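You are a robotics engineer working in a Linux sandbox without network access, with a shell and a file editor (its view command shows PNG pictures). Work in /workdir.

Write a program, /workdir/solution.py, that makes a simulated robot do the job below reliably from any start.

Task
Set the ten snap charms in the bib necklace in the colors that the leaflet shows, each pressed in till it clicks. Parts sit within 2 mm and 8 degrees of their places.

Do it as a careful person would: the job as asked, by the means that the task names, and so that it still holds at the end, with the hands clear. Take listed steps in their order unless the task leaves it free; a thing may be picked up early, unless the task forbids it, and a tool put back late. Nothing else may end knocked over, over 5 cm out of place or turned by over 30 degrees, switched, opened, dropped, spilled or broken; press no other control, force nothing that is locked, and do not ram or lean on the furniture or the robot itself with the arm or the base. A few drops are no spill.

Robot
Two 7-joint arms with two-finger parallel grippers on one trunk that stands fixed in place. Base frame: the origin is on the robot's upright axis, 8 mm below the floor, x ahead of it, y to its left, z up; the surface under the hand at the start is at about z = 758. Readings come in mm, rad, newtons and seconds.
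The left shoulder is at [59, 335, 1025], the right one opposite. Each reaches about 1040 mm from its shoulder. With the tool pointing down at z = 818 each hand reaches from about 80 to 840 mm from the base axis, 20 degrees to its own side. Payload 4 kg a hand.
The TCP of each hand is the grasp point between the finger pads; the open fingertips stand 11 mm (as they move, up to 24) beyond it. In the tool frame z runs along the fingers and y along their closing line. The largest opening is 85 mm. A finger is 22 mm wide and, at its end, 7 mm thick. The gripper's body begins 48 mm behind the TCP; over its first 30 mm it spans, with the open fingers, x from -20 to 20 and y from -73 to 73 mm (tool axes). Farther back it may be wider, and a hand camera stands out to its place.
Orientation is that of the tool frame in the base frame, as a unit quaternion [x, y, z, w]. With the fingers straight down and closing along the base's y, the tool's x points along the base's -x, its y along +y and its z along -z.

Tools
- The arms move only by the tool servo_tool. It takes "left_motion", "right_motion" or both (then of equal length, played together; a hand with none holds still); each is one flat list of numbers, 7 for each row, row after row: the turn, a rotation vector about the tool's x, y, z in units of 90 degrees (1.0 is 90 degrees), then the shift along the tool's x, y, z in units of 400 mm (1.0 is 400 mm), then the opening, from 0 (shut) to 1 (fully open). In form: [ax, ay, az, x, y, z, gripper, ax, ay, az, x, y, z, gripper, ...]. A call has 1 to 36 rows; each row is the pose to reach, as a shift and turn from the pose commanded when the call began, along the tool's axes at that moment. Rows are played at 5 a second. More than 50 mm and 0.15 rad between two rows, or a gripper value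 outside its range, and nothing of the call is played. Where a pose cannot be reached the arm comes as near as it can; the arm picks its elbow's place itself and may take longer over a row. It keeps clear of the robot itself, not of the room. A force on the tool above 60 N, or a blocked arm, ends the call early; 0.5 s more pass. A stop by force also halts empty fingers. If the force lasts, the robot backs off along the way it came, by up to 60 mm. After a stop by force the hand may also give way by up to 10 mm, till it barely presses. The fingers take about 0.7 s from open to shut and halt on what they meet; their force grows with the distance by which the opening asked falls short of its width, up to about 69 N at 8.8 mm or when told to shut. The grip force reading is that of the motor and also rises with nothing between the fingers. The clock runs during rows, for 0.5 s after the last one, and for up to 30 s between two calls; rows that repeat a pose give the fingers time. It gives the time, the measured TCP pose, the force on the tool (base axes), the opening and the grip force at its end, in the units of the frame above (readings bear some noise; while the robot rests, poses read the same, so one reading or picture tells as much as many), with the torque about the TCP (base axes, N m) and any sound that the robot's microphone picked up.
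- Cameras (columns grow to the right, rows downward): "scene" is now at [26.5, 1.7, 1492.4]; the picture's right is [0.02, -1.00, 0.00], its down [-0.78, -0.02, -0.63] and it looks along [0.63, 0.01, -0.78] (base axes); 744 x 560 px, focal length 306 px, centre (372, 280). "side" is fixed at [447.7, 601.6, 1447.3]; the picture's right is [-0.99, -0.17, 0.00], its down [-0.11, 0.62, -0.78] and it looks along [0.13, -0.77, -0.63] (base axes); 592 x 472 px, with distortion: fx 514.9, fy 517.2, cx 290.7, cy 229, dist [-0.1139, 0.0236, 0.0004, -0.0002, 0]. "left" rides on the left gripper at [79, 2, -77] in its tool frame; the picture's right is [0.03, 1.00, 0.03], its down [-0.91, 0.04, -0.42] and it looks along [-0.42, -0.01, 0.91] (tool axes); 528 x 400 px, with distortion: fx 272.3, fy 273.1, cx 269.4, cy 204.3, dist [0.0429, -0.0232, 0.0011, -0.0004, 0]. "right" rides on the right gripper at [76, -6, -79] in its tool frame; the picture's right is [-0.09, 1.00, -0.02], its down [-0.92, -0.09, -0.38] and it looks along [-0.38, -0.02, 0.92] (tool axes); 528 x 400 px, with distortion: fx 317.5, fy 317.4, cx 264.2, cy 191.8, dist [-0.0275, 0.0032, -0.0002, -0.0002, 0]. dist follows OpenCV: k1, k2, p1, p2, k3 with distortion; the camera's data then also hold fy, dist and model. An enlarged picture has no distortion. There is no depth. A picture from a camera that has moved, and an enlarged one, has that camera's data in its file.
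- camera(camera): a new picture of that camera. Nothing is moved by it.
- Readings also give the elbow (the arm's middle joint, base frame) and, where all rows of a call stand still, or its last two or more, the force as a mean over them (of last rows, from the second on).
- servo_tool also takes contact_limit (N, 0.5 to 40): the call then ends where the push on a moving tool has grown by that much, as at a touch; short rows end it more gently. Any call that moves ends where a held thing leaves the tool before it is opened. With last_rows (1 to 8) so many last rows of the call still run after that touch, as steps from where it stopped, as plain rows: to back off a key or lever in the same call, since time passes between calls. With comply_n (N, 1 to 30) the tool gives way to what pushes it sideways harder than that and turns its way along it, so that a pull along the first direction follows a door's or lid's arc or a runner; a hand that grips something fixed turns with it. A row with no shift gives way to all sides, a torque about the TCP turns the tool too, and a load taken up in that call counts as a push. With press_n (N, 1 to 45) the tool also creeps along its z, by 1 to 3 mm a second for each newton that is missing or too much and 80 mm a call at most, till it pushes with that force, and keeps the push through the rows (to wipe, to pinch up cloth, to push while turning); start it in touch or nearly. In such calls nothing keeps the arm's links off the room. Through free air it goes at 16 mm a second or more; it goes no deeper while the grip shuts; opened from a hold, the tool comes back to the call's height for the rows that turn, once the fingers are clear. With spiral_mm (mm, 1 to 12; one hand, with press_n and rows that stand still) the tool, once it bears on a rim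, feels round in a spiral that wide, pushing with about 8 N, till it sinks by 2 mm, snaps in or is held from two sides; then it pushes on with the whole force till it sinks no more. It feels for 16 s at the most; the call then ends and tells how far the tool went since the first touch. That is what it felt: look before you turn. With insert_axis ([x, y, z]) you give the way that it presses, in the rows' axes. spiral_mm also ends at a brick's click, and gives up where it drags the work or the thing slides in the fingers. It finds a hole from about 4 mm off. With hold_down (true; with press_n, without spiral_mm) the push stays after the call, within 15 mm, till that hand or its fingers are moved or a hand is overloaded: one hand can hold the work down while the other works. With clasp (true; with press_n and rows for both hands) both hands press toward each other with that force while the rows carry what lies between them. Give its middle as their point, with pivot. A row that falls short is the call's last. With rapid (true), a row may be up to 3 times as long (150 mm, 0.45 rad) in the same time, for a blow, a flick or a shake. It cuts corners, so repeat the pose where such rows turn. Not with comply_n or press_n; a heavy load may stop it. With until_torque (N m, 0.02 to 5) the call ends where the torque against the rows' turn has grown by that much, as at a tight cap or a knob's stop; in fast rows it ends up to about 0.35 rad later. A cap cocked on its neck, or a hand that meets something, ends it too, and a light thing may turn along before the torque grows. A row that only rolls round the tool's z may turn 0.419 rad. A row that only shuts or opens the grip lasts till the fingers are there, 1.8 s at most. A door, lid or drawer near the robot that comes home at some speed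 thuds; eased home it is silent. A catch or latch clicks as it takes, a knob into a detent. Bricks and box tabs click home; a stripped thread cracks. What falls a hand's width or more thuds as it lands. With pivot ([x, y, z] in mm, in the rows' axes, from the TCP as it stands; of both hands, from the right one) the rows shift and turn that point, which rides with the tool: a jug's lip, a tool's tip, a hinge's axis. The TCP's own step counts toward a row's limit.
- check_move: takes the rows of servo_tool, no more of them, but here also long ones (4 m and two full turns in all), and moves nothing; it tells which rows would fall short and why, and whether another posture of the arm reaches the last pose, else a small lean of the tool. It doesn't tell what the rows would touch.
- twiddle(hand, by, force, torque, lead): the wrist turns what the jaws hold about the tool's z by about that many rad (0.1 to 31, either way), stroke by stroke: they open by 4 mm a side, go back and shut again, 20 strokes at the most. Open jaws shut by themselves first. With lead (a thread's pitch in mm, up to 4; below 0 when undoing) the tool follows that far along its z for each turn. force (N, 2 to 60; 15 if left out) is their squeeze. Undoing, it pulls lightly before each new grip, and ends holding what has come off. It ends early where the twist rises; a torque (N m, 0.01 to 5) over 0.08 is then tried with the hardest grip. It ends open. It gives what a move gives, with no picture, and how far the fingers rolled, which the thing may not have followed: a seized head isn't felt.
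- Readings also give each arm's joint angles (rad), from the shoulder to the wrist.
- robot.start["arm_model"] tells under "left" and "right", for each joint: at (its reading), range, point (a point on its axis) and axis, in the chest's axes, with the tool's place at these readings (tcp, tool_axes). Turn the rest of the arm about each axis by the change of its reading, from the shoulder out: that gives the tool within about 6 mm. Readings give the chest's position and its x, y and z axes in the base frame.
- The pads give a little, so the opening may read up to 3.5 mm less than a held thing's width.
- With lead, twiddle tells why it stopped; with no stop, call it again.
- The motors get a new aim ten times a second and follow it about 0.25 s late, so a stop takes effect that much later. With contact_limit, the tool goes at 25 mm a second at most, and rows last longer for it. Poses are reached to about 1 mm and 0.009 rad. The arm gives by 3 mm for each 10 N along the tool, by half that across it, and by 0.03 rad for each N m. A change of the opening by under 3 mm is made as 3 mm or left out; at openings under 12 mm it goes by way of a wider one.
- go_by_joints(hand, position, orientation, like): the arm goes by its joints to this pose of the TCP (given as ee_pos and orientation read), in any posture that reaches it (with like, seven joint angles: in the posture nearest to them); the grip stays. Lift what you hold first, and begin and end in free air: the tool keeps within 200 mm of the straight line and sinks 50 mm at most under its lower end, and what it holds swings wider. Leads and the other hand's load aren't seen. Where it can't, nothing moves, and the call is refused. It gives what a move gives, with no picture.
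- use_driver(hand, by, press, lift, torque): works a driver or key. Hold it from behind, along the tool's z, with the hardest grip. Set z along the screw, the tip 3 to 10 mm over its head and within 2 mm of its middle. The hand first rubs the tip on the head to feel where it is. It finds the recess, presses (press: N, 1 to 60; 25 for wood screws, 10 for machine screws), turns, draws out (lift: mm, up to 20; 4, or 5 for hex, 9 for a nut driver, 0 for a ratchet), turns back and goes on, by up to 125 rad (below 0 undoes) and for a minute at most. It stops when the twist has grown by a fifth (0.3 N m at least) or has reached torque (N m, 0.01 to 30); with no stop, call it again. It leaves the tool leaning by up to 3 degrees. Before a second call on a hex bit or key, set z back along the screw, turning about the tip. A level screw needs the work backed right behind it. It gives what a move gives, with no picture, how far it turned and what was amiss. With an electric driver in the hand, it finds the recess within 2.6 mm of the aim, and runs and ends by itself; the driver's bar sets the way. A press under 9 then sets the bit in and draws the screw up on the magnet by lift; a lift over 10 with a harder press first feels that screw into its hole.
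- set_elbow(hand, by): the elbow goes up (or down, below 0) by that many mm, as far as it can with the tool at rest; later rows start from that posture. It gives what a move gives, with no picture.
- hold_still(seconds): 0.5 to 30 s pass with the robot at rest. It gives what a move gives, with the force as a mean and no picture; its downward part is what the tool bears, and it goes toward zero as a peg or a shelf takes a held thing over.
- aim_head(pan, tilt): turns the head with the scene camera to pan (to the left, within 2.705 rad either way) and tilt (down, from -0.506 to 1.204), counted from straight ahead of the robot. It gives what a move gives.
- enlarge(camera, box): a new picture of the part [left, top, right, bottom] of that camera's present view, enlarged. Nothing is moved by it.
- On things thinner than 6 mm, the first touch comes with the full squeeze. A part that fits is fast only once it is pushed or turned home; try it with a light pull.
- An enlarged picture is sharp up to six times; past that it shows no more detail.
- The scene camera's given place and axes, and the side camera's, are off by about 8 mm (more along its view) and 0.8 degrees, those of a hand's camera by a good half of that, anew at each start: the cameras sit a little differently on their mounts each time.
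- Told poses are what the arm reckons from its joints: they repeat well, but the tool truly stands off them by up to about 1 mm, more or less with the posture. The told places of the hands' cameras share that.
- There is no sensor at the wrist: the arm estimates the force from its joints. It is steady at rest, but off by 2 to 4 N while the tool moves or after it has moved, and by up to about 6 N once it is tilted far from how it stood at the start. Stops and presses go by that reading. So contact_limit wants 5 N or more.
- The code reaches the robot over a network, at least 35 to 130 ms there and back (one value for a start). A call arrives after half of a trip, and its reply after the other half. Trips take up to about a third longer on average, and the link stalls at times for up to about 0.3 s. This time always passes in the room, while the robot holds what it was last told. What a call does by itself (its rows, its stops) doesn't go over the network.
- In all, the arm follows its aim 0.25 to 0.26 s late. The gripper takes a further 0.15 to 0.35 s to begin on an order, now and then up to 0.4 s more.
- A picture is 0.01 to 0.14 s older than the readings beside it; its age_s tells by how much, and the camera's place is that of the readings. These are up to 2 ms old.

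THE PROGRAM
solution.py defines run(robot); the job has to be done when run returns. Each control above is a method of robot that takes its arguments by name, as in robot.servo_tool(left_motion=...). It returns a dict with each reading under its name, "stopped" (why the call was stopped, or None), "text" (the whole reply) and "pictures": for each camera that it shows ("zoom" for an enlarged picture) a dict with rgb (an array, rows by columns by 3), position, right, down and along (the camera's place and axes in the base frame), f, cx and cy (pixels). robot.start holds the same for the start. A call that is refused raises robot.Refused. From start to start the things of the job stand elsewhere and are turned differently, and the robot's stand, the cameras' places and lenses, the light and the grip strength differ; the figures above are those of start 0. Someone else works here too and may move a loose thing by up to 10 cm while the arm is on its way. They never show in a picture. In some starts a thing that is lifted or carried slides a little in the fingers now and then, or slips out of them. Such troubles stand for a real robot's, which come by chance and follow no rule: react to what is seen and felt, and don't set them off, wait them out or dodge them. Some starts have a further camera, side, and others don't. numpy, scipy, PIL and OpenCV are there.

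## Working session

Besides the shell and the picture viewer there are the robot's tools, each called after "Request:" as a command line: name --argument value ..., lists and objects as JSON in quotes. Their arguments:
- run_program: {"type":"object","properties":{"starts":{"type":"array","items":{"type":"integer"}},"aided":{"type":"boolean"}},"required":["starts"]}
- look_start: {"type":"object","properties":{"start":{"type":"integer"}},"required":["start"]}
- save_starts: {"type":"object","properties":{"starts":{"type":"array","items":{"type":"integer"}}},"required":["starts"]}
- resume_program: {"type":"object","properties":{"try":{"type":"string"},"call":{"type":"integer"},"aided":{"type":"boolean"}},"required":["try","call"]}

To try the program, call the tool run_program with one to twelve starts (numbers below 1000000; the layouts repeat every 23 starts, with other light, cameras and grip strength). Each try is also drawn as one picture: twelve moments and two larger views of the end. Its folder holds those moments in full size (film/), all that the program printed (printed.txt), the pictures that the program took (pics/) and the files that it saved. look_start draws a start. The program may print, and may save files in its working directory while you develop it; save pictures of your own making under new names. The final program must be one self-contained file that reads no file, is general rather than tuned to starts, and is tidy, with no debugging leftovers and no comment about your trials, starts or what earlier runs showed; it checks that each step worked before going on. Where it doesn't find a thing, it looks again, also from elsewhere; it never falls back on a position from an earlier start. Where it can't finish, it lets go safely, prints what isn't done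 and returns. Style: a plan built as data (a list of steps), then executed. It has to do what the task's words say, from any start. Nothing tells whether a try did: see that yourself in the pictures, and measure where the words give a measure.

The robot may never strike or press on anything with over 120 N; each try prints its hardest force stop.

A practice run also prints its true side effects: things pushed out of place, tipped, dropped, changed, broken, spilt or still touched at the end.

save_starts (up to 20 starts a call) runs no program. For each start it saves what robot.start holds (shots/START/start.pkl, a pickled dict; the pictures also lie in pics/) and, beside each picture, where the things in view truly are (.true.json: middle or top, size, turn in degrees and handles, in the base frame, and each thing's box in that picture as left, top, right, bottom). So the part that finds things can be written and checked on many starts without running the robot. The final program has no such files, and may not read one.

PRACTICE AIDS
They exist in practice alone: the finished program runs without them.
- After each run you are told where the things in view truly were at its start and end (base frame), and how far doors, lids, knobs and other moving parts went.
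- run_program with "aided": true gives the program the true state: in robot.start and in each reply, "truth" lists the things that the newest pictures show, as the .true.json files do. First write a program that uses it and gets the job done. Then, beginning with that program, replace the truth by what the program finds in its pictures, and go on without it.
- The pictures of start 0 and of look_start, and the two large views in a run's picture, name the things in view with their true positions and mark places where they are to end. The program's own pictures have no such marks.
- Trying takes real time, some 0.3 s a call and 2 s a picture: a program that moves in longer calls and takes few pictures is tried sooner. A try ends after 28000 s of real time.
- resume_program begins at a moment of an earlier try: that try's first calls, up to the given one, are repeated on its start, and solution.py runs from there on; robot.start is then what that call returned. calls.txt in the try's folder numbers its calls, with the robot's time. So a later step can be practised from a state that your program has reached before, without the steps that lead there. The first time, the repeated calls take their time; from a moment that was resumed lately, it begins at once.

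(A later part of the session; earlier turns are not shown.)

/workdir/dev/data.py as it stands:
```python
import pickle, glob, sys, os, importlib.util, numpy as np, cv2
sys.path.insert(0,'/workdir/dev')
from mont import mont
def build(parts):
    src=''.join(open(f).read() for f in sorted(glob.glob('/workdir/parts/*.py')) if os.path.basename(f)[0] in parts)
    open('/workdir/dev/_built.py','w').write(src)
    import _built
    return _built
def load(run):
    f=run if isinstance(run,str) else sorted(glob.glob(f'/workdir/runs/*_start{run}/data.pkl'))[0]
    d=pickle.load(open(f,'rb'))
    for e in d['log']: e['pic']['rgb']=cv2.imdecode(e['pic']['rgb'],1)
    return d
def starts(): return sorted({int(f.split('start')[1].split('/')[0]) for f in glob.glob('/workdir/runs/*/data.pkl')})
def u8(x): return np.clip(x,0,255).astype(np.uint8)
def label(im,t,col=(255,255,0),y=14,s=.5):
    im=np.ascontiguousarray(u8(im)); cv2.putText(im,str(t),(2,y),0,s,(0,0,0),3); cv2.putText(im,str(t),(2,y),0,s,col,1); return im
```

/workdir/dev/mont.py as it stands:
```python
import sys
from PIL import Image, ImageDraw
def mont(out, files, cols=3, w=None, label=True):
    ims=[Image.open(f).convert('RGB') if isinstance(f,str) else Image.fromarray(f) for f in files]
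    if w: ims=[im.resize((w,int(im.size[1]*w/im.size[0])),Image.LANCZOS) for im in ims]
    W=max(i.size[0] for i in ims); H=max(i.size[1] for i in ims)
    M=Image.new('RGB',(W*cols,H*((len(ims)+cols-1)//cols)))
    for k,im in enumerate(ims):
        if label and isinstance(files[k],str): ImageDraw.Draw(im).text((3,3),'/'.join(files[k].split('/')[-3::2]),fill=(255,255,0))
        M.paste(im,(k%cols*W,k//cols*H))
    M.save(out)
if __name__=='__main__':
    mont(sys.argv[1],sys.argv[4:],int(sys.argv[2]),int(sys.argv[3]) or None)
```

Request:
run_program --starts '[1,2,3,5,6,7,8,9,10,11,12,13]' --aided true

```text
start 1: the program ran to its end; ended at 105 s after 94 calls; force stops 0; side effects: none; picture: runs/016_start1/film.png
truly, at the start (base frame, mm): necklace board middle [554.0, -118.0, 761.0], turned -84.0 degrees; snap charm middle [631.0, 99.0, 770.0], turned -87.0 degrees; snap charm middle [656.0, 234.0, 755.0], turned -10.0 degrees; snap charm middle [675.0, 84.0, 768.0], turned -27.0 degrees; snap charm middle [637.0, 192.0, 755.0], turned -13.0 degrees; snap charm middle [531.0, 106.0, 768.0], turned -162.0 degrees; snap charm middle [499.0, 72.0, 768.0], turned 61.0 degrees; snap charm middle [506.0, 131.0, 770.0], turned -87.0 degrees; snap charm middle [590.0, 176.0, 755.0], turned -106.0 degrees; snap charm middle [547.0, 134.0, 770.0], turned -87.0 degrees; snap charm middle [643.0, 61.0, 755.0], turned 175.0 degrees; order slip middle [552.0, 467.0, 748.0], turned -91.0 degrees; hang tag middle [676.0, 444.0, 748.0], turned -86.0 degrees; eyelet press lever middle [826.0, 540.0, 1002.0], turned to -0.0 degrees (shut 0.0, open 50.0); flower brooch middle [549.0, 577.0, 752.0], turned 179.0 degrees; gift box lid middle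 [679.0, 569.0, 774.0], turned -178.0 degrees
truly, at the end (base frame, mm): necklace board middle [554.0, -118.0, 761.0], turned -84.0 degrees; snap charm middle [631.0, 99.0, 770.0], turned -87.0 degrees; snap charm middle [656.0, 234.0, 755.0], turned -10.0 degrees; snap charm middle [675.0, 84.0, 768.0], turned -27.0 degrees; snap charm middle [637.0, 192.0, 755.0], turned -13.0 degrees; snap charm middle [531.0, 106.0, 768.0], turned -162.0 degrees; snap charm middle [499.0, 72.0, 768.0], turned 61.0 degrees; snap charm middle [506.0, 131.0, 770.0], turned -87.0 degrees; snap charm middle [590.0, 176.0, 755.0], turned -106.0 degrees; snap charm middle [547.0, 134.0, 770.0], turned -87.0 degrees; snap charm middle [643.0, 61.0, 755.0], turned 175.0 degrees; charm holder middle [589.0, 116.0, 757.0], turned -87.0 degrees; label printer power button middle [814.0, 20.0, 835.0], slid to -0.0 (shut 0.0, open 2.0); label printer print button middle [813.0, -48.0, 835.0], slid to -0.0 (shut 0.0, open 2.0); label printer middle [832.0, -16.0, 790.0], turned -91.0 degrees; leaflet middle [796.0, -244.0, 942.0], turned -93.0 degrees
truly, parts that move: eyelet press lever turns from 0 (shut) to 50 (open) degrees: -0 at the start, -0 to -0 on the way, -0 at the end; label printer print button slides from 0 (shut) to 2 (open) mm: -0 at the start, -0 to -0 on the way, -0 at the end; label printer power button slides from 0 (shut) to 2 (open) mm: -0 at the start, -0 to -0 on the way, -0 at the end; code scanner power button slides from 0 (shut) to 2 (open) mm: -0 at the start, -0 to -0 on the way, -0 at the end; seal embosser handle turns from 0 (shut) to 18 (open) degrees: -0 at the start, -0 to -0 on the way, -0 at the end; label printer lid turns from 0 (shut) to 100 (open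) degrees: -0 at the start, -0 to -0 on the way, -0 at the end

start 2: the program ran to its end; ended at 109 s after 94 calls; force stops 0; side effects: none; picture: runs/016_start2/film.png
truly, at the start (base frame, mm): necklace board middle [620.0, -130.0, 753.0], turned 157.0 degrees; snap charm middle [589.0, 188.0, 748.0], turned 16.0 degrees; snap charm middle [662.0, 129.0, 762.0], turned -79.0 degrees; snap charm middle [637.0, 160.0, 761.0], turned -162.0 degrees; snap charm middle [582.0, 230.0, 748.0], turned 146.0 degrees; snap charm middle [539.0, 123.0, 761.0], turned 157.0 degrees; snap charm middle [545.0, 88.0, 761.0], turned -86.0 degrees; snap charm middle [588.0, 76.0, 748.0], turned 114.0 degrees; snap charm middle [652.0, 209.0, 748.0], turned 113.0 degrees; snap charm middle [778.0, 189.0, 748.0], turned -34.0 degrees; snap charm middle [685.0, 131.0, 761.0], turned -101.0 degrees; order slip middle [511.0, 476.0, 741.0], turned -79.0 degrees; hang tag middle [638.0, 480.0, 741.0], turned -74.0 degrees; eyelet press lever middle [764.0, 607.0, 996.0], turned to -0.0 degrees (shut 0.0, open 50.0); flower brooch middle [485.0, 583.0, 745.0], turned -169.0 degrees; gift box lid middle [614.0, 603.0, 768.0], turned -166.0 degrees
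truly, at the end (base frame, mm): necklace board middle [620.0, -130.0, 753.0], turned 157.0 degrees; snap charm middle [589.0, 188.0, 748.0], turned 16.0 degrees; snap charm middle [662.0, 129.0, 762.0], turned -79.0 degrees; snap charm middle [637.0, 160.0, 761.0], turned -162.0 degrees; snap charm middle [582.0, 230.0, 748.0], turned 146.0 degrees; snap charm middle [539.0, 123.0, 761.0], turned 157.0 degrees; snap charm middle [545.0, 88.0, 761.0], turned -86.0 degrees; snap charm middle [588.0, 76.0, 748.0], turned 114.0 degrees; snap charm middle [652.0, 209.0, 748.0], turned 113.0 degrees; snap charm middle [778.0, 189.0, 748.0], turned -34.0 degrees; snap charm middle [685.0, 131.0, 761.0], turned -101.0 degrees; charm holder middle [618.0, 140.0, 750.0], turned -79.0 degrees; label printer power button middle [865.0, 97.0, 828.0], slid to -0.0 (shut 0.0, open 2.0); label printer print button middle [878.0, 30.0, 828.0], slid to -0.0 (shut 0.0, open 2.0); label printer middle [890.0, 66.0, 783.0], turned -79.0 degrees; code scanner power button middle [896.0, 256.0, 1005.0], slid to -0.0 (shut 0.0, open 2.0)
truly, parts that move: eyelet press lever turns from 0 (shut) to 50 (open) degrees: -0 at the start, -0 to -0 on the way, -0 at the end; label printer print button slides from 0 (shut) to 2 (open) mm: -0 at the start, -0 to -0 on the way, -0 at the end; label printer power button slides from 0 (shut) to 2 (open) mm: -0 at the start, -0 to -0 on the way, -0 at the end; seal embosser handle turns from 0 (shut) to 18 (open) degrees: -0 at the start, -0 to -0 on the way, -0 at the end; code scanner power button slides from 0 (shut) to 2 (open) mm: -0 at the start, -0 to -0 on the way, -0 at the end; label printer lid turns from 0 (shut) to 100 (open) degrees: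 -0 at the start, -0 to -0 on the way, -0 at the end

start 3: the program ran to its end; ended at 105 s after 94 calls; force stops 0; side effects: none; picture: runs/016_start3/film.png
truly, at the start (base frame, mm): necklace board middle [540.0, -36.0, 761.0], turned -120.0 degrees; snap charm middle [526.0, 155.0, 768.0], turned -92.0 degrees; snap charm middle [621.0, 255.0, 755.0], turned -95.0 degrees; snap charm middle [543.0, 266.0, 755.0], turned -91.0 degrees; snap charm middle [478.0, 211.0, 768.0], turned -19.0 degrees; snap charm middle [603.0, 152.0, 768.0], turned -92.0 degrees; snap charm middle [488.0, 156.0, 768.0], turned -92.0 degrees; snap charm middle [604.0, 192.0, 768.0], turned -92.0 degrees; snap charm middle [581.0, 270.0, 755.0], turned -39.0 degrees; snap charm middle [704.0, 182.0, 756.0], turned 61.0 degrees; snap charm middle [565.0, 153.0, 768.0], turned -92.0 degrees; leaflet middle [817.0, -160.0, 941.0], turned -87.0 degrees; label printer print button middle [812.0, 35.0, 834.0], slid to -0.0 (shut 0.0, open 2.0); order slip middle [514.0, 530.0, 747.0], turned -87.0 degrees; charm holder middle [565.0, 173.0, 756.0], turned -92.0 degrees; label printer power button middle [809.0, 103.0, 834.0], slid to -0.0 (shut 0.0, open 2.0)
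truly, at the end (base frame, mm): necklace board middle [540.0, -36.0, 761.0], turned -120.0 degrees; snap charm middle [526.0, 155.0, 768.0], turned -92.0 degrees; snap charm middle [621.0, 255.0, 755.0], turned -95.0 degrees; snap charm middle [543.0, 266.0, 755.0], turned -91.0 degrees; snap charm middle [478.0, 211.0, 768.0], turned -19.0 degrees; snap charm middle [603.0, 152.0, 768.0], turned -92.0 degrees; snap charm middle [488.0, 156.0, 768.0], turned -92.0 degrees; snap charm middle [604.0, 192.0, 768.0], turned -92.0 degrees; snap charm middle [581.0, 270.0, 755.0], turned -39.0 degrees; snap charm middle [704.0, 182.0, 756.0], turned 61.0 degrees; snap charm middle [565.0, 153.0, 768.0], turned -92.0 degrees; charm holder middle [565.0, 173.0, 756.0], turned -92.0 degrees; label printer power button middle [809.0, 103.0, 834.0], slid to -0.0 (shut 0.0, open 2.0); label printer print button middle [812.0, 35.0, 834.0], slid to -0.0 (shut 0.0, open 2.0); bracelet sleeve middle [617.0, -557.0, 753.0], turned -87.0 degrees; label printer middle [829.0, 69.0, 789.0], turned -87.0 degrees
truly, parts that move: label printer print button slides from 0 (shut) to 2 (open) mm: -0 at the start, -0 to -0 on the way, -0 at the end; label printer power button slides from 0 (shut) to 2 (open) mm: -0 at the start, -0 to -0 on the way, -0 at the end; seal embosser handle turns from 0 (shut) to 18 (open) degrees: -0 at the start, -0 to -0 on the way, -0 at the end; label printer lid turns from 0 (shut) to 100 (open) degrees: -0 at the start, -0 to -0 on the way, -0 at the end

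start 5: the program ran to its end; ended at 102 s after 94 calls; force stops 0; side effects: none; picture: runs/016_start5/film.png
truly, at the start (base frame, mm): necklace board middle [612.0, -220.0, 770.0], turned -91.0 degrees; snap charm middle [663.0, 27.0, 777.0], turned -166.0 degrees; snap charm middle [582.0, 47.0, 777.0], turned 167.0 degrees; snap charm middle [547.0, 93.0, 777.0], turned -117.0 degrees; snap charm middle [588.0, 138.0, 765.0], turned 92.0 degrees; snap charm middle [658.0, 123.0, 765.0], turned 160.0 degrees; snap charm middle [548.0, 39.0, 778.0], turned -104.0 degrees; snap charm middle [718.0, -40.0, 765.0], turned -174.0 degrees; snap charm middle [705.0, -10.0, 777.0], turned 51.0 degrees; snap charm middle [696.0, 133.0, 765.0], turned 105.0 degrees; snap charm middle [716.0, 45.0, 777.0], turned 85.0 degrees; charm holder middle [624.0, 40.0, 766.0], turned -104.0 degrees; order slip middle [585.0, 370.0, 758.0], turned -91.0 degrees; hang tag middle [710.0, 347.0, 758.0], turned -86.0 degrees; code scanner power button middle [913.0, 72.0, 1022.0], slid to -0.0 (shut 0.0, open 2.0); leaflet middle [837.0, -339.0, 952.0], turned -91.0 degrees
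truly, at the end (base frame, mm): necklace board middle [612.0, -220.0, 770.0], turned -91.0 degrees; snap charm middle [663.0, 27.0, 777.0], turned -166.0 degrees; snap charm middle [582.0, 47.0, 777.0], turned 167.0 degrees; snap charm middle [547.0, 93.0, 777.0], turned -117.0 degrees; snap charm middle [588.0, 138.0, 765.0], turned 92.0 degrees; snap charm middle [658.0, 123.0, 765.0], turned 160.0 degrees; snap charm middle [548.0, 39.0, 778.0], turned -104.0 degrees; snap charm middle [718.0, -40.0, 765.0], turned -174.0 degrees; snap charm middle [705.0, -10.0, 777.0], turned 51.0 degrees; snap charm middle [696.0, 133.0, 765.0], turned 105.0 degrees; snap charm middle [716.0, 45.0, 777.0], turned 85.0 degrees; charm holder middle [624.0, 40.0, 766.0], turned -104.0 degrees; label printer power button middle [848.0, -77.0, 845.0], slid to -0.0 (shut 0.0, open 2.0); label printer middle [866.0, -112.0, 800.0], turned -91.0 degrees; label printer lid middle [921.0, -113.0, 856.0], turned to -0.0 degrees (shut 0.0, open 100.0); label roll middle [919.0, -113.0, 802.0], turned 179.0 degrees
truly, parts that move: code scanner power button slides from 0 (shut) to 2 (open) mm: -0 at the start, -0 to -0 on the way, -0 at the end; label printer print button slides from 0 (shut) to 2 (open) mm: -0 at the start, -0 to -0 on the way, -0 at the end; label printer power button slides from 0 (shut) to 2 (open) mm: -0 at the start, -0 to -0 on the way, -0 at the end; seal embosser handle turns from 0 (shut) to 18 (open) degrees: -0 at the start, -0 to -0 on the way, -0 at the end; label printer lid turns from 0 (shut) to 100 (open) degrees: -0 at the start, -0 to -0 on the way, -0 at the end

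start 6: the program ran to its end; ended at 106 s after 94 calls; force stops 0; side effects: none; picture: runs/016_start6/film.png
truly, at the start (base frame, mm): necklace board middle [590.0, -76.0, 760.0], turned -68.0 degrees; snap charm middle [577.0, 125.0, 766.0], turned -82.0 degrees; snap charm middle [575.0, 217.0, 754.0], turned -141.0 degrees; snap charm middle [672.0, 275.0, 754.0], turned -179.0 degrees; snap charm middle [535.0, 161.0, 766.0], turned -82.0 degrees; snap charm middle [633.0, 118.0, 766.0], turned -149.0 degrees; snap charm middle [538.0, 83.0, 754.0], turned 179.0 degrees; snap charm middle [546.0, 263.0, 754.0], turned -38.0 degrees; snap charm middle [614.0, 254.0, 754.0], turned 12.0 degrees; snap charm middle [703.0, 159.0, 766.0], turned 40.0 degrees; snap charm middle [611.0, 153.0, 766.0], turned -45.0 degrees; order slip middle [520.0, 492.0, 747.0], turned -82.0 degrees; hang tag middle [647.0, 490.0, 747.0], turned -77.0 degrees; flower brooch middle [499.0, 600.0, 751.0], turned -172.0 degrees; gift box lid middle [629.0, 614.0, 774.0], turned -169.0 degrees; gift box middle [629.0, 614.0, 762.0], turned -169.0 degrees
truly, at the end (base frame, mm): necklace board middle [590.0, -76.0, 760.0], turned -68.0 degrees; snap charm middle [577.0, 125.0, 766.0], turned -82.0 degrees; snap charm middle [575.0, 217.0, 754.0], turned -141.0 degrees; snap charm middle [672.0, 275.0, 754.0], turned -179.0 degrees; snap charm middle [535.0, 161.0, 766.0], turned -82.0 degrees; snap charm middle [633.0, 118.0, 766.0], turned -149.0 degrees; snap charm middle [538.0, 83.0, 754.0], turned 179.0 degrees; snap charm middle [546.0, 263.0, 754.0], turned -38.0 degrees; snap charm middle [614.0, 254.0, 754.0], turned 12.0 degrees; snap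 charm middle [703.0, 159.0, 766.0], turned 40.0 degrees; snap charm middle [611.0, 153.0, 766.0], turned -45.0 degrees; charm holder middle [610.0, 151.0, 755.0], turned -82.0 degrees; label printer power button middle [854.0, 96.0, 834.0], slid to -0.0 (shut 0.0, open 2.0); label printer print button middle [864.0, 28.0, 834.0], slid to -0.0 (shut 0.0, open 2.0); label printer middle [878.0, 64.0, 789.0], turned -82.0 degrees
truly, parts that move: label printer print button slides from 0 (shut) to 2 (open) mm: -0 at the start, -0 to -0 on the way, -0 at the end; label printer power button slides from 0 (shut) to 2 (open) mm: -0 at the start, -0 to -0 on the way, -0 at the end; seal embosser handle turns from 0 (shut) to 18 (open) degrees: -0 at the start, -0 to -0 on the way, -0 at the end; label printer lid turns from 0 (shut) to 100 (open) degrees: -0 at the start, -0 to -0 on the way, -0 at the end

start 7: the program ran to its end; ended at 99 s after 94 calls; force stops 0; side effects: none; picture: runs/016_start7/film.png
truly, at the start (base frame, mm): necklace board middle [648.0, -171.0, 769.0], turned -101.0 degrees; snap charm middle [622.0, 13.0, 777.0], turned 116.0 degrees; snap charm middle [598.0, -27.0, 763.0], turned -24.0 degrees; snap charm middle [588.0, 124.0, 763.0], turned -104.0 degrees; snap charm middle [704.0, 160.0, 763.0], turned -125.0 degrees; snap charm middle [586.0, 8.0, 777.0], turned -24.0 degrees; snap charm middle [603.0, 38.0, 776.0], turned 24.0 degrees; snap charm middle [671.0, 6.0, 776.0], turned -166.0 degrees; snap charm middle [639.0, 88.0, 763.0], turned 9.0 degrees; snap charm middle [762.0, 30.0, 763.0], turned 2.0 degrees; snap charm middle [761.0, 67.0, 763.0], turned 10.0 degrees; charm holder middle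 [654.0, 38.0, 764.0], turned -81.0 degrees; order slip middle [566.0, 378.0, 755.0], turned -82.0 degrees
truly, at the end (base frame, mm): necklace board middle [580.0, -197.0, 769.0], turned -104.0 degrees; snap charm middle [622.0, 13.0, 777.0], turned 116.0 degrees; snap charm middle [598.0, -27.0, 763.0], turned -24.0 degrees; snap charm middle [588.0, 124.0, 763.0], turned -104.0 degrees; snap charm middle [704.0, 160.0, 763.0], turned -125.0 degrees; snap charm middle [586.0, 8.0, 777.0], turned -24.0 degrees; snap charm middle [603.0, 38.0, 776.0], turned 24.0 degrees; snap charm middle [671.0, 6.0, 776.0], turned -166.0 degrees; snap charm middle [639.0, 88.0, 763.0], turned 9.0 degrees; snap charm middle [762.0, 30.0, 763.0], turned 2.0 degrees; snap charm middle [761.0, 67.0, 763.0], turned 10.0 degrees; charm holder middle [654.0, 38.0, 764.0], turned -81.0 degrees; label printer power button middle [901.0, -17.0, 842.0], slid to -0.0 (shut 0.0, open 2.0); label printer print button middle [911.0, -85.0, 842.0], slid to -0.0 (shut 0.0, open 2.0); label printer middle [924.0, -49.0, 797.0], turned -82.0 degrees; label printer lid middle [979.0, -41.0, 852.0], turned to -0.0 degrees (shut 0.0, open 100.0)
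truly, parts that move: label printer print button slides from 0 (shut) to 2 (open) mm: -0 at the start, -0 to -0 on the way, -0 at the end; label printer power button slides from 0 (shut) to 2 (open) mm: -0 at the start, -0 to -0 on the way, -0 at the end; seal embosser handle turns from 0 (shut) to 18 (open) degrees: -0 at the start, -0 to -0 on the way, -0 at the end; label printer lid turns from 0 (shut) to 100 (open) degrees: -0 at the start, -0 to -0 on the way, -0 at the end

start 8: the program ran to its end; ended at 108 s after 94 calls; force stops 0; side effects: none; picture: runs/016_start8/film.png
truly, at the start (base frame, mm): necklace board middle [591.0, 37.0, 771.0], turned 96.0 degrees; snap charm middle [610.0, 206.0, 777.0], turned 91.0 degrees; snap charm middle [555.0, 169.0, 777.0], turned -125.0 degrees; snap charm middle [488.0, 212.0, 777.0], turned -72.0 degrees; snap charm middle [630.0, 313.0, 765.0], turned 56.0 degrees; snap charm middle [643.0, 237.0, 776.0], turned 171.0 degrees; snap charm middle [501.0, 171.0, 777.0], turned -72.0 degrees; snap charm middle [663.0, 205.0, 776.0], turned 72.0 degrees; snap charm middle [566.0, 285.0, 765.0], turned 76.0 degrees; snap charm middle [553.0, 337.0, 765.0], turned -135.0 degrees; snap charm middle [574.0, 194.0, 777.0], turned -72.0 degrees; charm holder middle [567.0, 215.0, 765.0], turned -72.0 degrees; order slip middle [489.0, 569.0, 757.0], turned -82.0 degrees; code scanner power button middle [862.0, 330.0, 1021.0], slid to -0.0 (shut 0.0, open 2.0); hang tag middle [616.0, 567.0, 757.0], turned -77.0 degrees; seal embosser handle middle [805.0, 504.0, 843.0], turned to -0.0 degrees (shut 0.0, open 18.0)
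truly, at the end (base frame, mm): necklace board middle [591.0, 37.0, 771.0], turned 96.0 degrees; snap charm middle [610.0, 206.0, 777.0], turned 91.0 degrees; snap charm middle [555.0, 169.0, 777.0], turned -125.0 degrees; snap charm middle [488.0, 212.0, 777.0], turned -72.0 degrees; snap charm middle [630.0, 313.0, 765.0], turned 56.0 degrees; snap charm middle [643.0, 237.0, 776.0], turned 171.0 degrees; snap charm middle [501.0, 171.0, 777.0], turned -72.0 degrees; snap charm middle [663.0, 205.0, 776.0], turned 72.0 degrees; snap charm middle [566.0, 285.0, 765.0], turned 76.0 degrees; snap charm middle [553.0, 337.0, 765.0], turned -135.0 degrees; snap charm middle [574.0, 194.0, 777.0], turned -72.0 degrees; charm holder middle [567.0, 215.0, 765.0], turned -72.0 degrees; label printer power button middle [824.0, 173.0, 844.0], slid to -0.0 (shut 0.0, open 2.0); label printer print button middle [834.0, 106.0, 844.0], slid to -0.0 (shut 0.0, open 2.0); label printer middle [847.0, 141.0, 799.0], turned -82.0 degrees; bracelet sleeve middle [697.0, -502.0, 763.0], turned -82.0 degrees
truly, parts that move: code scanner power button slides from 0 (shut) to 2 (open) mm: -0 at the start, -0 to -0 on the way, -0 at the end; seal embosser handle turns from 0 (shut) to 18 (open) degrees: -0 at the start, -0 to -0 on the way, -0 at the end; label printer print button slides from 0 (shut) to 2 (open) mm: -0 at the start, -0 to -0 on the way, -0 at the end; label printer power button slides from 0 (shut) to 2 (open) mm: -0 at the start, -0 to -0 on the way, -0 at the end; label printer lid turns from 0 (shut) to 100 (open) degrees: -0 at the start, -0 to -0 on the way, -0 at the end

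start 9: the program ran to its end; ended at 109 s after 94 calls; force stops 0; side effects: none; picture: runs/016_start9/film.png
truly, at the start (base frame, mm): necklace board middle [617.0, -178.0, 760.0], turned -112.0 degrees; snap charm middle [602.0, 142.0, 755.0], turned 66.0 degrees; snap charm middle [698.0, 63.0, 767.0], turned -95.0 degrees; snap charm middle [575.0, 76.0, 767.0], turned 126.0 degrees; snap charm middle [692.0, 190.0, 755.0], turned -176.0 degrees; snap charm middle [604.0, 61.0, 768.0], turned -85.0 degrees; snap charm middle [623.0, 99.0, 767.0], turned 169.0 degrees; snap charm middle [568.0, 235.0, 756.0], turned -153.0 degrees; snap charm middle [681.0, 154.0, 755.0], turned 47.0 degrees; snap charm middle [743.0, 140.0, 756.0], turned 122.0 degrees; snap charm middle [643.0, 64.0, 768.0], turned -85.0 degrees; order slip middle [573.0, 430.0, 747.0], turned -85.0 degrees; charm holder middle [641.0, 85.0, 756.0], turned -85.0 degrees; leaflet middle [899.0, -248.0, 941.0], turned -85.0 degrees; hang tag middle [699.0, 420.0, 747.0], turned -80.0 degrees; flower brooch middle [559.0, 539.0, 751.0], turned -175.0 degrees
truly, at the end (base frame, mm): necklace board middle [617.0, -178.0, 760.0], turned -112.0 degrees; snap charm middle [602.0, 142.0, 755.0], turned 66.0 degrees; snap charm middle [698.0, 63.0, 767.0], turned -95.0 degrees; snap charm middle [575.0, 76.0, 767.0], turned 126.0 degrees; snap charm middle [692.0, 190.0, 755.0], turned -176.0 degrees; snap charm middle [604.0, 61.0, 768.0], turned -85.0 degrees; snap charm middle [623.0, 99.0, 767.0], turned 169.0 degrees; snap charm middle [568.0, 235.0, 756.0], turned -153.0 degrees; snap charm middle [681.0, 154.0, 755.0], turned 47.0 degrees; snap charm middle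 [743.0, 140.0, 756.0], turned 122.0 degrees; snap charm middle [643.0, 64.0, 768.0], turned -85.0 degrees; charm holder middle [641.0, 85.0, 756.0], turned -85.0 degrees; label printer print button middle [887.0, -54.0, 834.0], slid to -0.0 (shut 0.0, open 2.0); label printer power button middle [882.0, 14.0, 834.0], slid to -0.0 (shut 0.0, open 2.0); label printer middle [903.0, -19.0, 789.0], turned -85.0 degrees; leaflet middle [899.0, -248.0, 941.0], turned -85.0 degrees
truly, parts that move: label printer print button slides from 0 (shut) to 2 (open) mm: -0 at the start, -0 to -0 on the way, -0 at the end; label printer power button slides from 0 (shut) to 2 (open) mm: -0 at the start, -0 to -0 on the way, -0 at the end; seal embosser handle turns from 0 (shut) to 18 (open) degrees: -0 at the start, -0 to -0 on the way, -0 at the end; label printer lid turns from 0 (shut) to 100 (open) degrees: -0 at the start, -0 to -0 on the way, -0 at the end

start 10: the program ran to its end; ended at 106 s after 94 calls; force stops 0; side effects: none; picture: runs/016_start10/film.png
truly, at the start (base frame, mm): necklace board middle [652.0, -72.0, 764.0], turned -84.0 degrees; snap charm middle [555.0, 232.0, 758.0], turned -110.0 degrees; snap charm middle [624.0, 144.0, 770.0], turned -26.0 degrees; snap charm middle [529.0, 141.0, 771.0], turned 112.0 degrees; snap charm middle [580.0, 163.0, 772.0], turned -80.0 degrees; snap charm middle [596.0, 212.0, 758.0], turned -12.0 degrees; snap charm middle [546.0, 116.0, 772.0], turned -80.0 degrees; snap charm middle [690.0, 123.0, 771.0], turned 25.0 degrees; snap charm middle [617.0, 82.0, 758.0], turned -110.0 degrees; snap charm middle [669.0, 228.0, 758.0], turned -55.0 degrees; snap charm middle [728.0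, 152.0, 771.0], turned 132.0 degrees; charm holder middle [623.0, 150.0, 759.0], turned -80.0 degrees; order slip middle [524.0, 477.0, 751.0], turned -80.0 degrees; code scanner power button middle [903.0, 247.0, 1015.0], slid to -0.0 (shut 0.0, open 2.0); hang tag middle [651.0, 478.0, 751.0], turned -75.0 degrees
truly, at the end (base frame, mm): necklace board middle [652.0, -72.0, 764.0], turned -84.0 degrees; snap charm middle [555.0, 232.0, 758.0], turned -110.0 degrees; snap charm middle [624.0, 144.0, 770.0], turned -26.0 degrees; snap charm middle [529.0, 141.0, 771.0], turned 112.0 degrees; snap charm middle [580.0, 163.0, 772.0], turned -80.0 degrees; snap charm middle [596.0, 212.0, 758.0], turned -12.0 degrees; snap charm middle [546.0, 116.0, 772.0], turned -80.0 degrees; snap charm middle [690.0, 123.0, 771.0], turned 25.0 degrees; snap charm middle [617.0, 82.0, 758.0], turned -110.0 degrees; snap charm middle [669.0, 228.0, 758.0], turned -55.0 degrees; snap charm middle [728.0, 152.0, 771.0], turned 132.0 degrees; charm holder middle [623.0, 150.0, 759.0], turned -80.0 degrees; label printer power button middle [868.0, 89.0, 838.0], slid to -0.0 (shut 0.0, open 2.0); label printer print button middle [879.0, 22.0, 838.0], slid to -0.0 (shut 0.0, open 2.0); label printer middle [892.0, 58.0, 793.0], turned -80.0 degrees; code scanner middle [878.0, 243.0, 882.0], turned -80.0 degrees
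truly, parts that move: code scanner power button slides from 0 (shut) to 2 (open) mm: -0 at the start, -0 to -0 on the way, -0 at the end; label printer print button slides from 0 (shut) to 2 (open) mm: -0 at the start, -0 to -0 on the way, -0 at the end; label printer power button slides from 0 (shut) to 2 (open) mm: -0 at the start, -0 to -0 on the way, -0 at the end; seal embosser handle turns from 0 (shut) to 18 (open) degrees: -0 at the start, -0 to -0 on the way, -0 at the end; label printer lid turns from 0 (shut) to 100 (open) degrees: -0 at the start, -0 to -0 on the way, -0 at the end

start 11: the program ran to its end; ended at 102 s after 94 calls; force stops 0; side effects: none; picture: runs/016_start11/film.png
truly, at the start (base frame, mm): necklace board middle [590.0, -276.0, 771.0], turned -95.0 degrees; snap charm middle [673.0, 39.0, 766.0], turned 171.0 degrees; snap charm middle [622.0, -117.0, 766.0], turned -10.0 degrees; snap charm middle [604.0, -46.0, 778.0], turned 149.0 degrees; snap charm middle [727.0, -91.0, 778.0], turned 78.0 degrees; snap charm middle [746.0, 13.0, 766.0], turned -28.0 degrees; snap charm middle [589.0, -74.0, 778.0], turned 5.0 degrees; snap charm middle [749.0, -133.0, 778.0], turned -116.0 degrees; snap charm middle [767.0, -67.0, 778.0], turned 30.0 degrees; snap charm middle [666.0, -71.0, 778.0], turned -142.0 degrees; snap charm middle [674.0, -128.0, 766.0], turned -123.0 degrees; leaflet middle [804.0, -462.0, 952.0], turned -100.0 degrees; charm holder middle [676.0, -67.0, 767.0], turned -108.0 degrees; order slip middle [696.0, 282.0, 758.0], turned -102.0 degrees; label printer print button middle [862.0, -270.0, 845.0], slid to -0.0 (shut 0.0, open 2.0); stationery box middle [855.0, -518.0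, 1250.0], turned -102.0 degrees
truly, at the end (base frame, mm): necklace board middle [590.0, -276.0, 771.0], turned -95.0 degrees; snap charm middle [673.0, 39.0, 766.0], turned 171.0 degrees; snap charm middle [622.0, -117.0, 766.0], turned -10.0 degrees; snap charm middle [604.0, -46.0, 778.0], turned 149.0 degrees; snap charm middle [727.0, -91.0, 778.0], turned 78.0 degrees; snap charm middle [746.0, 13.0, 766.0], turned -28.0 degrees; snap charm middle [589.0, -74.0, 778.0], turned 5.0 degrees; snap charm middle [749.0, -133.0, 778.0], turned -116.0 degrees; snap charm middle [767.0, -67.0, 778.0], turned 30.0 degrees; snap charm middle [666.0, -71.0, 778.0], turned -142.0 degrees; snap charm middle [674.0, -128.0, 766.0], turned -123.0 degrees; charm holder middle [676.0, -67.0, 767.0], turned -108.0 degrees; label printer print button middle [862.0, -270.0, 845.0], slid to -0.0 (shut 0.0, open 2.0); label printer power button middle [876.0, -204.0, 845.0], slid to -0.0 (shut 0.0, open 2.0); leaflet middle [804.0, -462.0, 952.0], turned -100.0 degrees; label printer middle [887.0, -242.0, 800.0], turned -102.0 degrees
truly, parts that move: label printer print button slides from 0 (shut) to 2 (open) mm: -0 at the start, -0 to -0 on the way, -0 at the end; label printer power button slides from 0 (shut) to 2 (open) mm: -0 at the start, -0 to -0 on the way, -0 at the end; seal embosser handle turns from 0 (shut) to 18 (open) degrees: -0 at the start, -0 to -0 on the way, -0 at the end; label printer lid turns from 0 (shut) to 100 (open) degrees: -0 at the start, -0 to -0 on the way, -0 at the end

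start 12: the program ran to its end; ended at 106 s after 94 calls; force stops 0; side effects: none; picture: runs/016_start12/film.png
truly, at the start (base frame, mm): necklace board middle [628.0, -127.0, 772.0], turned -93.0 degrees; snap charm middle [713.0, 200.0, 767.0], turned 9.0 degrees; snap charm middle [674.0, 83.0, 781.0], turned -108.0 degrees; snap charm middle [687.0, 146.0, 779.0], turned -89.0 degrees; snap charm middle [624.0, 212.0, 767.0], turned 170.0 degrees; snap charm middle [603.0, 106.0, 781.0], turned -108.0 degrees; snap charm middle [724.0, 84.0, 779.0], turned 43.0 degrees; snap charm middle [582.0, 160.0, 781.0], turned -108.0 degrees; snap charm middle [749.0, 191.0, 767.0], turned 149.0 degrees; snap charm middle [636.0, 35.0, 767.0], turned 14.0 degrees; snap charm middle [639.0, 94.0, 781.0], turned -108.0 degrees; charm holder middle [646.0, 115.0, 768.0], turned -108.0 degrees; leaflet middle [841.0, -278.0, 954.0], turned -94.0 degrees; order slip middle [622.0, 442.0, 760.0], turned -93.0 degrees; label printer print button middle [866.0, -81.0, 847.0], slid to -0.0 (shut 0.0, open 2.0); hang tag middle [746.0, 415.0, 760.0], turned -88.0 degrees
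truly, at the end (base frame, mm): necklace board middle [628.0, -127.0, 772.0], turned -93.0 degrees; snap charm middle [713.0, 200.0, 767.0], turned 9.0 degrees; snap charm middle [674.0, 83.0, 781.0], turned -108.0 degrees; snap charm middle [687.0, 146.0, 779.0], turned -89.0 degrees; snap charm middle [624.0, 212.0, 767.0], turned 170.0 degrees; snap charm middle [603.0, 106.0, 781.0], turned -108.0 degrees; snap charm middle [724.0, 84.0, 779.0], turned 43.0 degrees; snap charm middle [582.0, 160.0, 781.0], turned -108.0 degrees; snap charm middle [749.0, 191.0, 767.0], turned 149.0 degrees; snap charm middle [636.0, 35.0, 767.0], turned 14.0 degrees; snap charm middle [639.0, 94.0, 781.0], turned -108.0 degrees; charm holder middle [646.0, 115.0, 768.0], turned -108.0 degrees; label printer power button middle [870.0, -13.0, 847.0], slid to -0.0 (shut 0.0, open 2.0); label printer print button middle [866.0, -81.0, 847.0], slid to -0.0 (shut 0.0, open 2.0); label printer middle [886.0, -49.0, 802.0], turned -93.0 degrees; bracelet sleeve middle [609.0, -649.0, 766.0], turned -93.0 degrees
truly, parts that move: label printer print button slides from 0 (shut) to 2 (open) mm: -0 at the start, -0 to -0 on the way, -0 at the end; label printer power button slides from 0 (shut) to 2 (open) mm: -0 at the start, -0 to -0 on the way, -0 at the end; seal embosser handle turns from 0 (shut) to 18 (open) degrees: -0 at the start, -0 to -0 on the way, -0 at the end; code scanner power button slides from 0 (shut) to 2 (open) mm: -0 at the start, -0 to -0 on the way, -0 at the end; label printer lid turns from 0 (shut) to 100 (open) degrees: -0 at the start, -0 to -0 on the way, -0 at the end

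start 13: the program ran to its end; ended at 104 s after 94 calls; force stops 0; side effects: none; picture: runs/016_start13/film.png
truly, at the start (base frame, mm): necklace board middle [549.0, -241.0, 771.0], turned -95.0 degrees; snap charm middle [578.0, -6.0, 778.0], turned 86.0 degrees; snap charm middle [745.0, -43.0, 766.0], turned -154.0 degrees; snap charm middle [595.0, 43.0, 766.0], turned 64.0 degrees; snap charm middle [772.0, -103.0, 766.0], turned -93.0 degrees; snap charm middle [554.0, -62.0, 780.0], turned -93.0 degrees; snap charm middle [593.0, -64.0, 780.0], turned -93.0 degrees; snap charm middle [515.0, -3.0, 778.0], turned 175.0 degrees; snap charm middle [619.0, -7.0, 778.0], turned 27.0 degrees; snap charm middle [682.0, 59.0, 766.0], turned -61.0 degrees; snap charm middle [632.0, -100.0, 766.0], turned -122.0 degrees; leaflet middle [802.0, -424.0, 952.0], turned -94.0 degrees; label printer print button middle [819.0, -230.0, 845.0], slid to -0.0 (shut 0.0, open 2.0); charm holder middle [594.0, -44.0, 767.0], turned -93.0 degrees; label printer power button middle [824.0, -162.0, 845.0], slid to -0.0 (shut 0.0, open 2.0); tape roll middle [864.0, -375.0, 1240.0], turned -95.0 degrees
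truly, at the end (base frame, mm): necklace board middle [549.0, -241.0, 771.0], turned -95.0 degrees; snap charm middle [578.0, -6.0, 778.0], turned 86.0 degrees; snap charm middle [745.0, -43.0, 766.0], turned -154.0 degrees; snap charm middle [595.0, 43.0, 766.0], turned 64.0 degrees; snap charm middle [772.0, -103.0, 766.0], turned -93.0 degrees; snap charm middle [554.0, -62.0, 780.0], turned -93.0 degrees; snap charm middle [593.0, -64.0, 780.0], turned -93.0 degrees; snap charm middle [515.0, -3.0, 778.0], turned 175.0 degrees; snap charm middle [619.0, -7.0, 778.0], turned 27.0 degrees; snap charm middle [682.0, 59.0, 766.0], turned -61.0 degrees; snap charm middle [632.0, -100.0, 766.0], turned -122.0 degrees; charm holder middle [594.0, -44.0, 767.0], turned -93.0 degrees; label printer print button middle [819.0, -230.0, 845.0], slid to -0.0 (shut 0.0, open 2.0); label printer power button middle [824.0, -162.0, 845.0], slid to -0.0 (shut 0.0, open 2.0); leaflet middle [802.0, -424.0, 952.0], turned -94.0 degrees; label printer middle [840.0, -198.0, 800.0], turned -94.0 degrees
truly, parts that move: label printer print button slides from 0 (shut) to 2 (open) mm: -0 at the start, -0 to -0 on the way, -0 at the end; label printer power button slides from 0 (shut) to 2 (open) mm: -0 at the start, -0 to -0 on the way, -0 at the end; seal embosser handle turns from 0 (shut) to 18 (open) degrees: -0 at the start, -0 to -0 on the way, -0 at the end; label printer lid turns from 0 (shut) to 100 (open) degrees: -0 at the start, -0 to -0 on the way, -0 at the end
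```

```bash
cd /workdir && python3 - <<'EOF'
import sys; sys.path.insert(0,'/workdir/dev')
from data import *
A=[];B=[]
for s in starts():
    d=load(s)
    A+= [label(e['pic']['rgb'][:420],s) for e in d['log'] if e['tag']=='wide']
    B+= [label(e['pic']['rgb'][80:480,100:620],s) for e in d['log'] if e['tag']=='holder']
mont('/workdir/view/a.png',A,3,620)
mont('/workdir/view/b.png',B,5,380)
EOF
```

```text
(no output)
```

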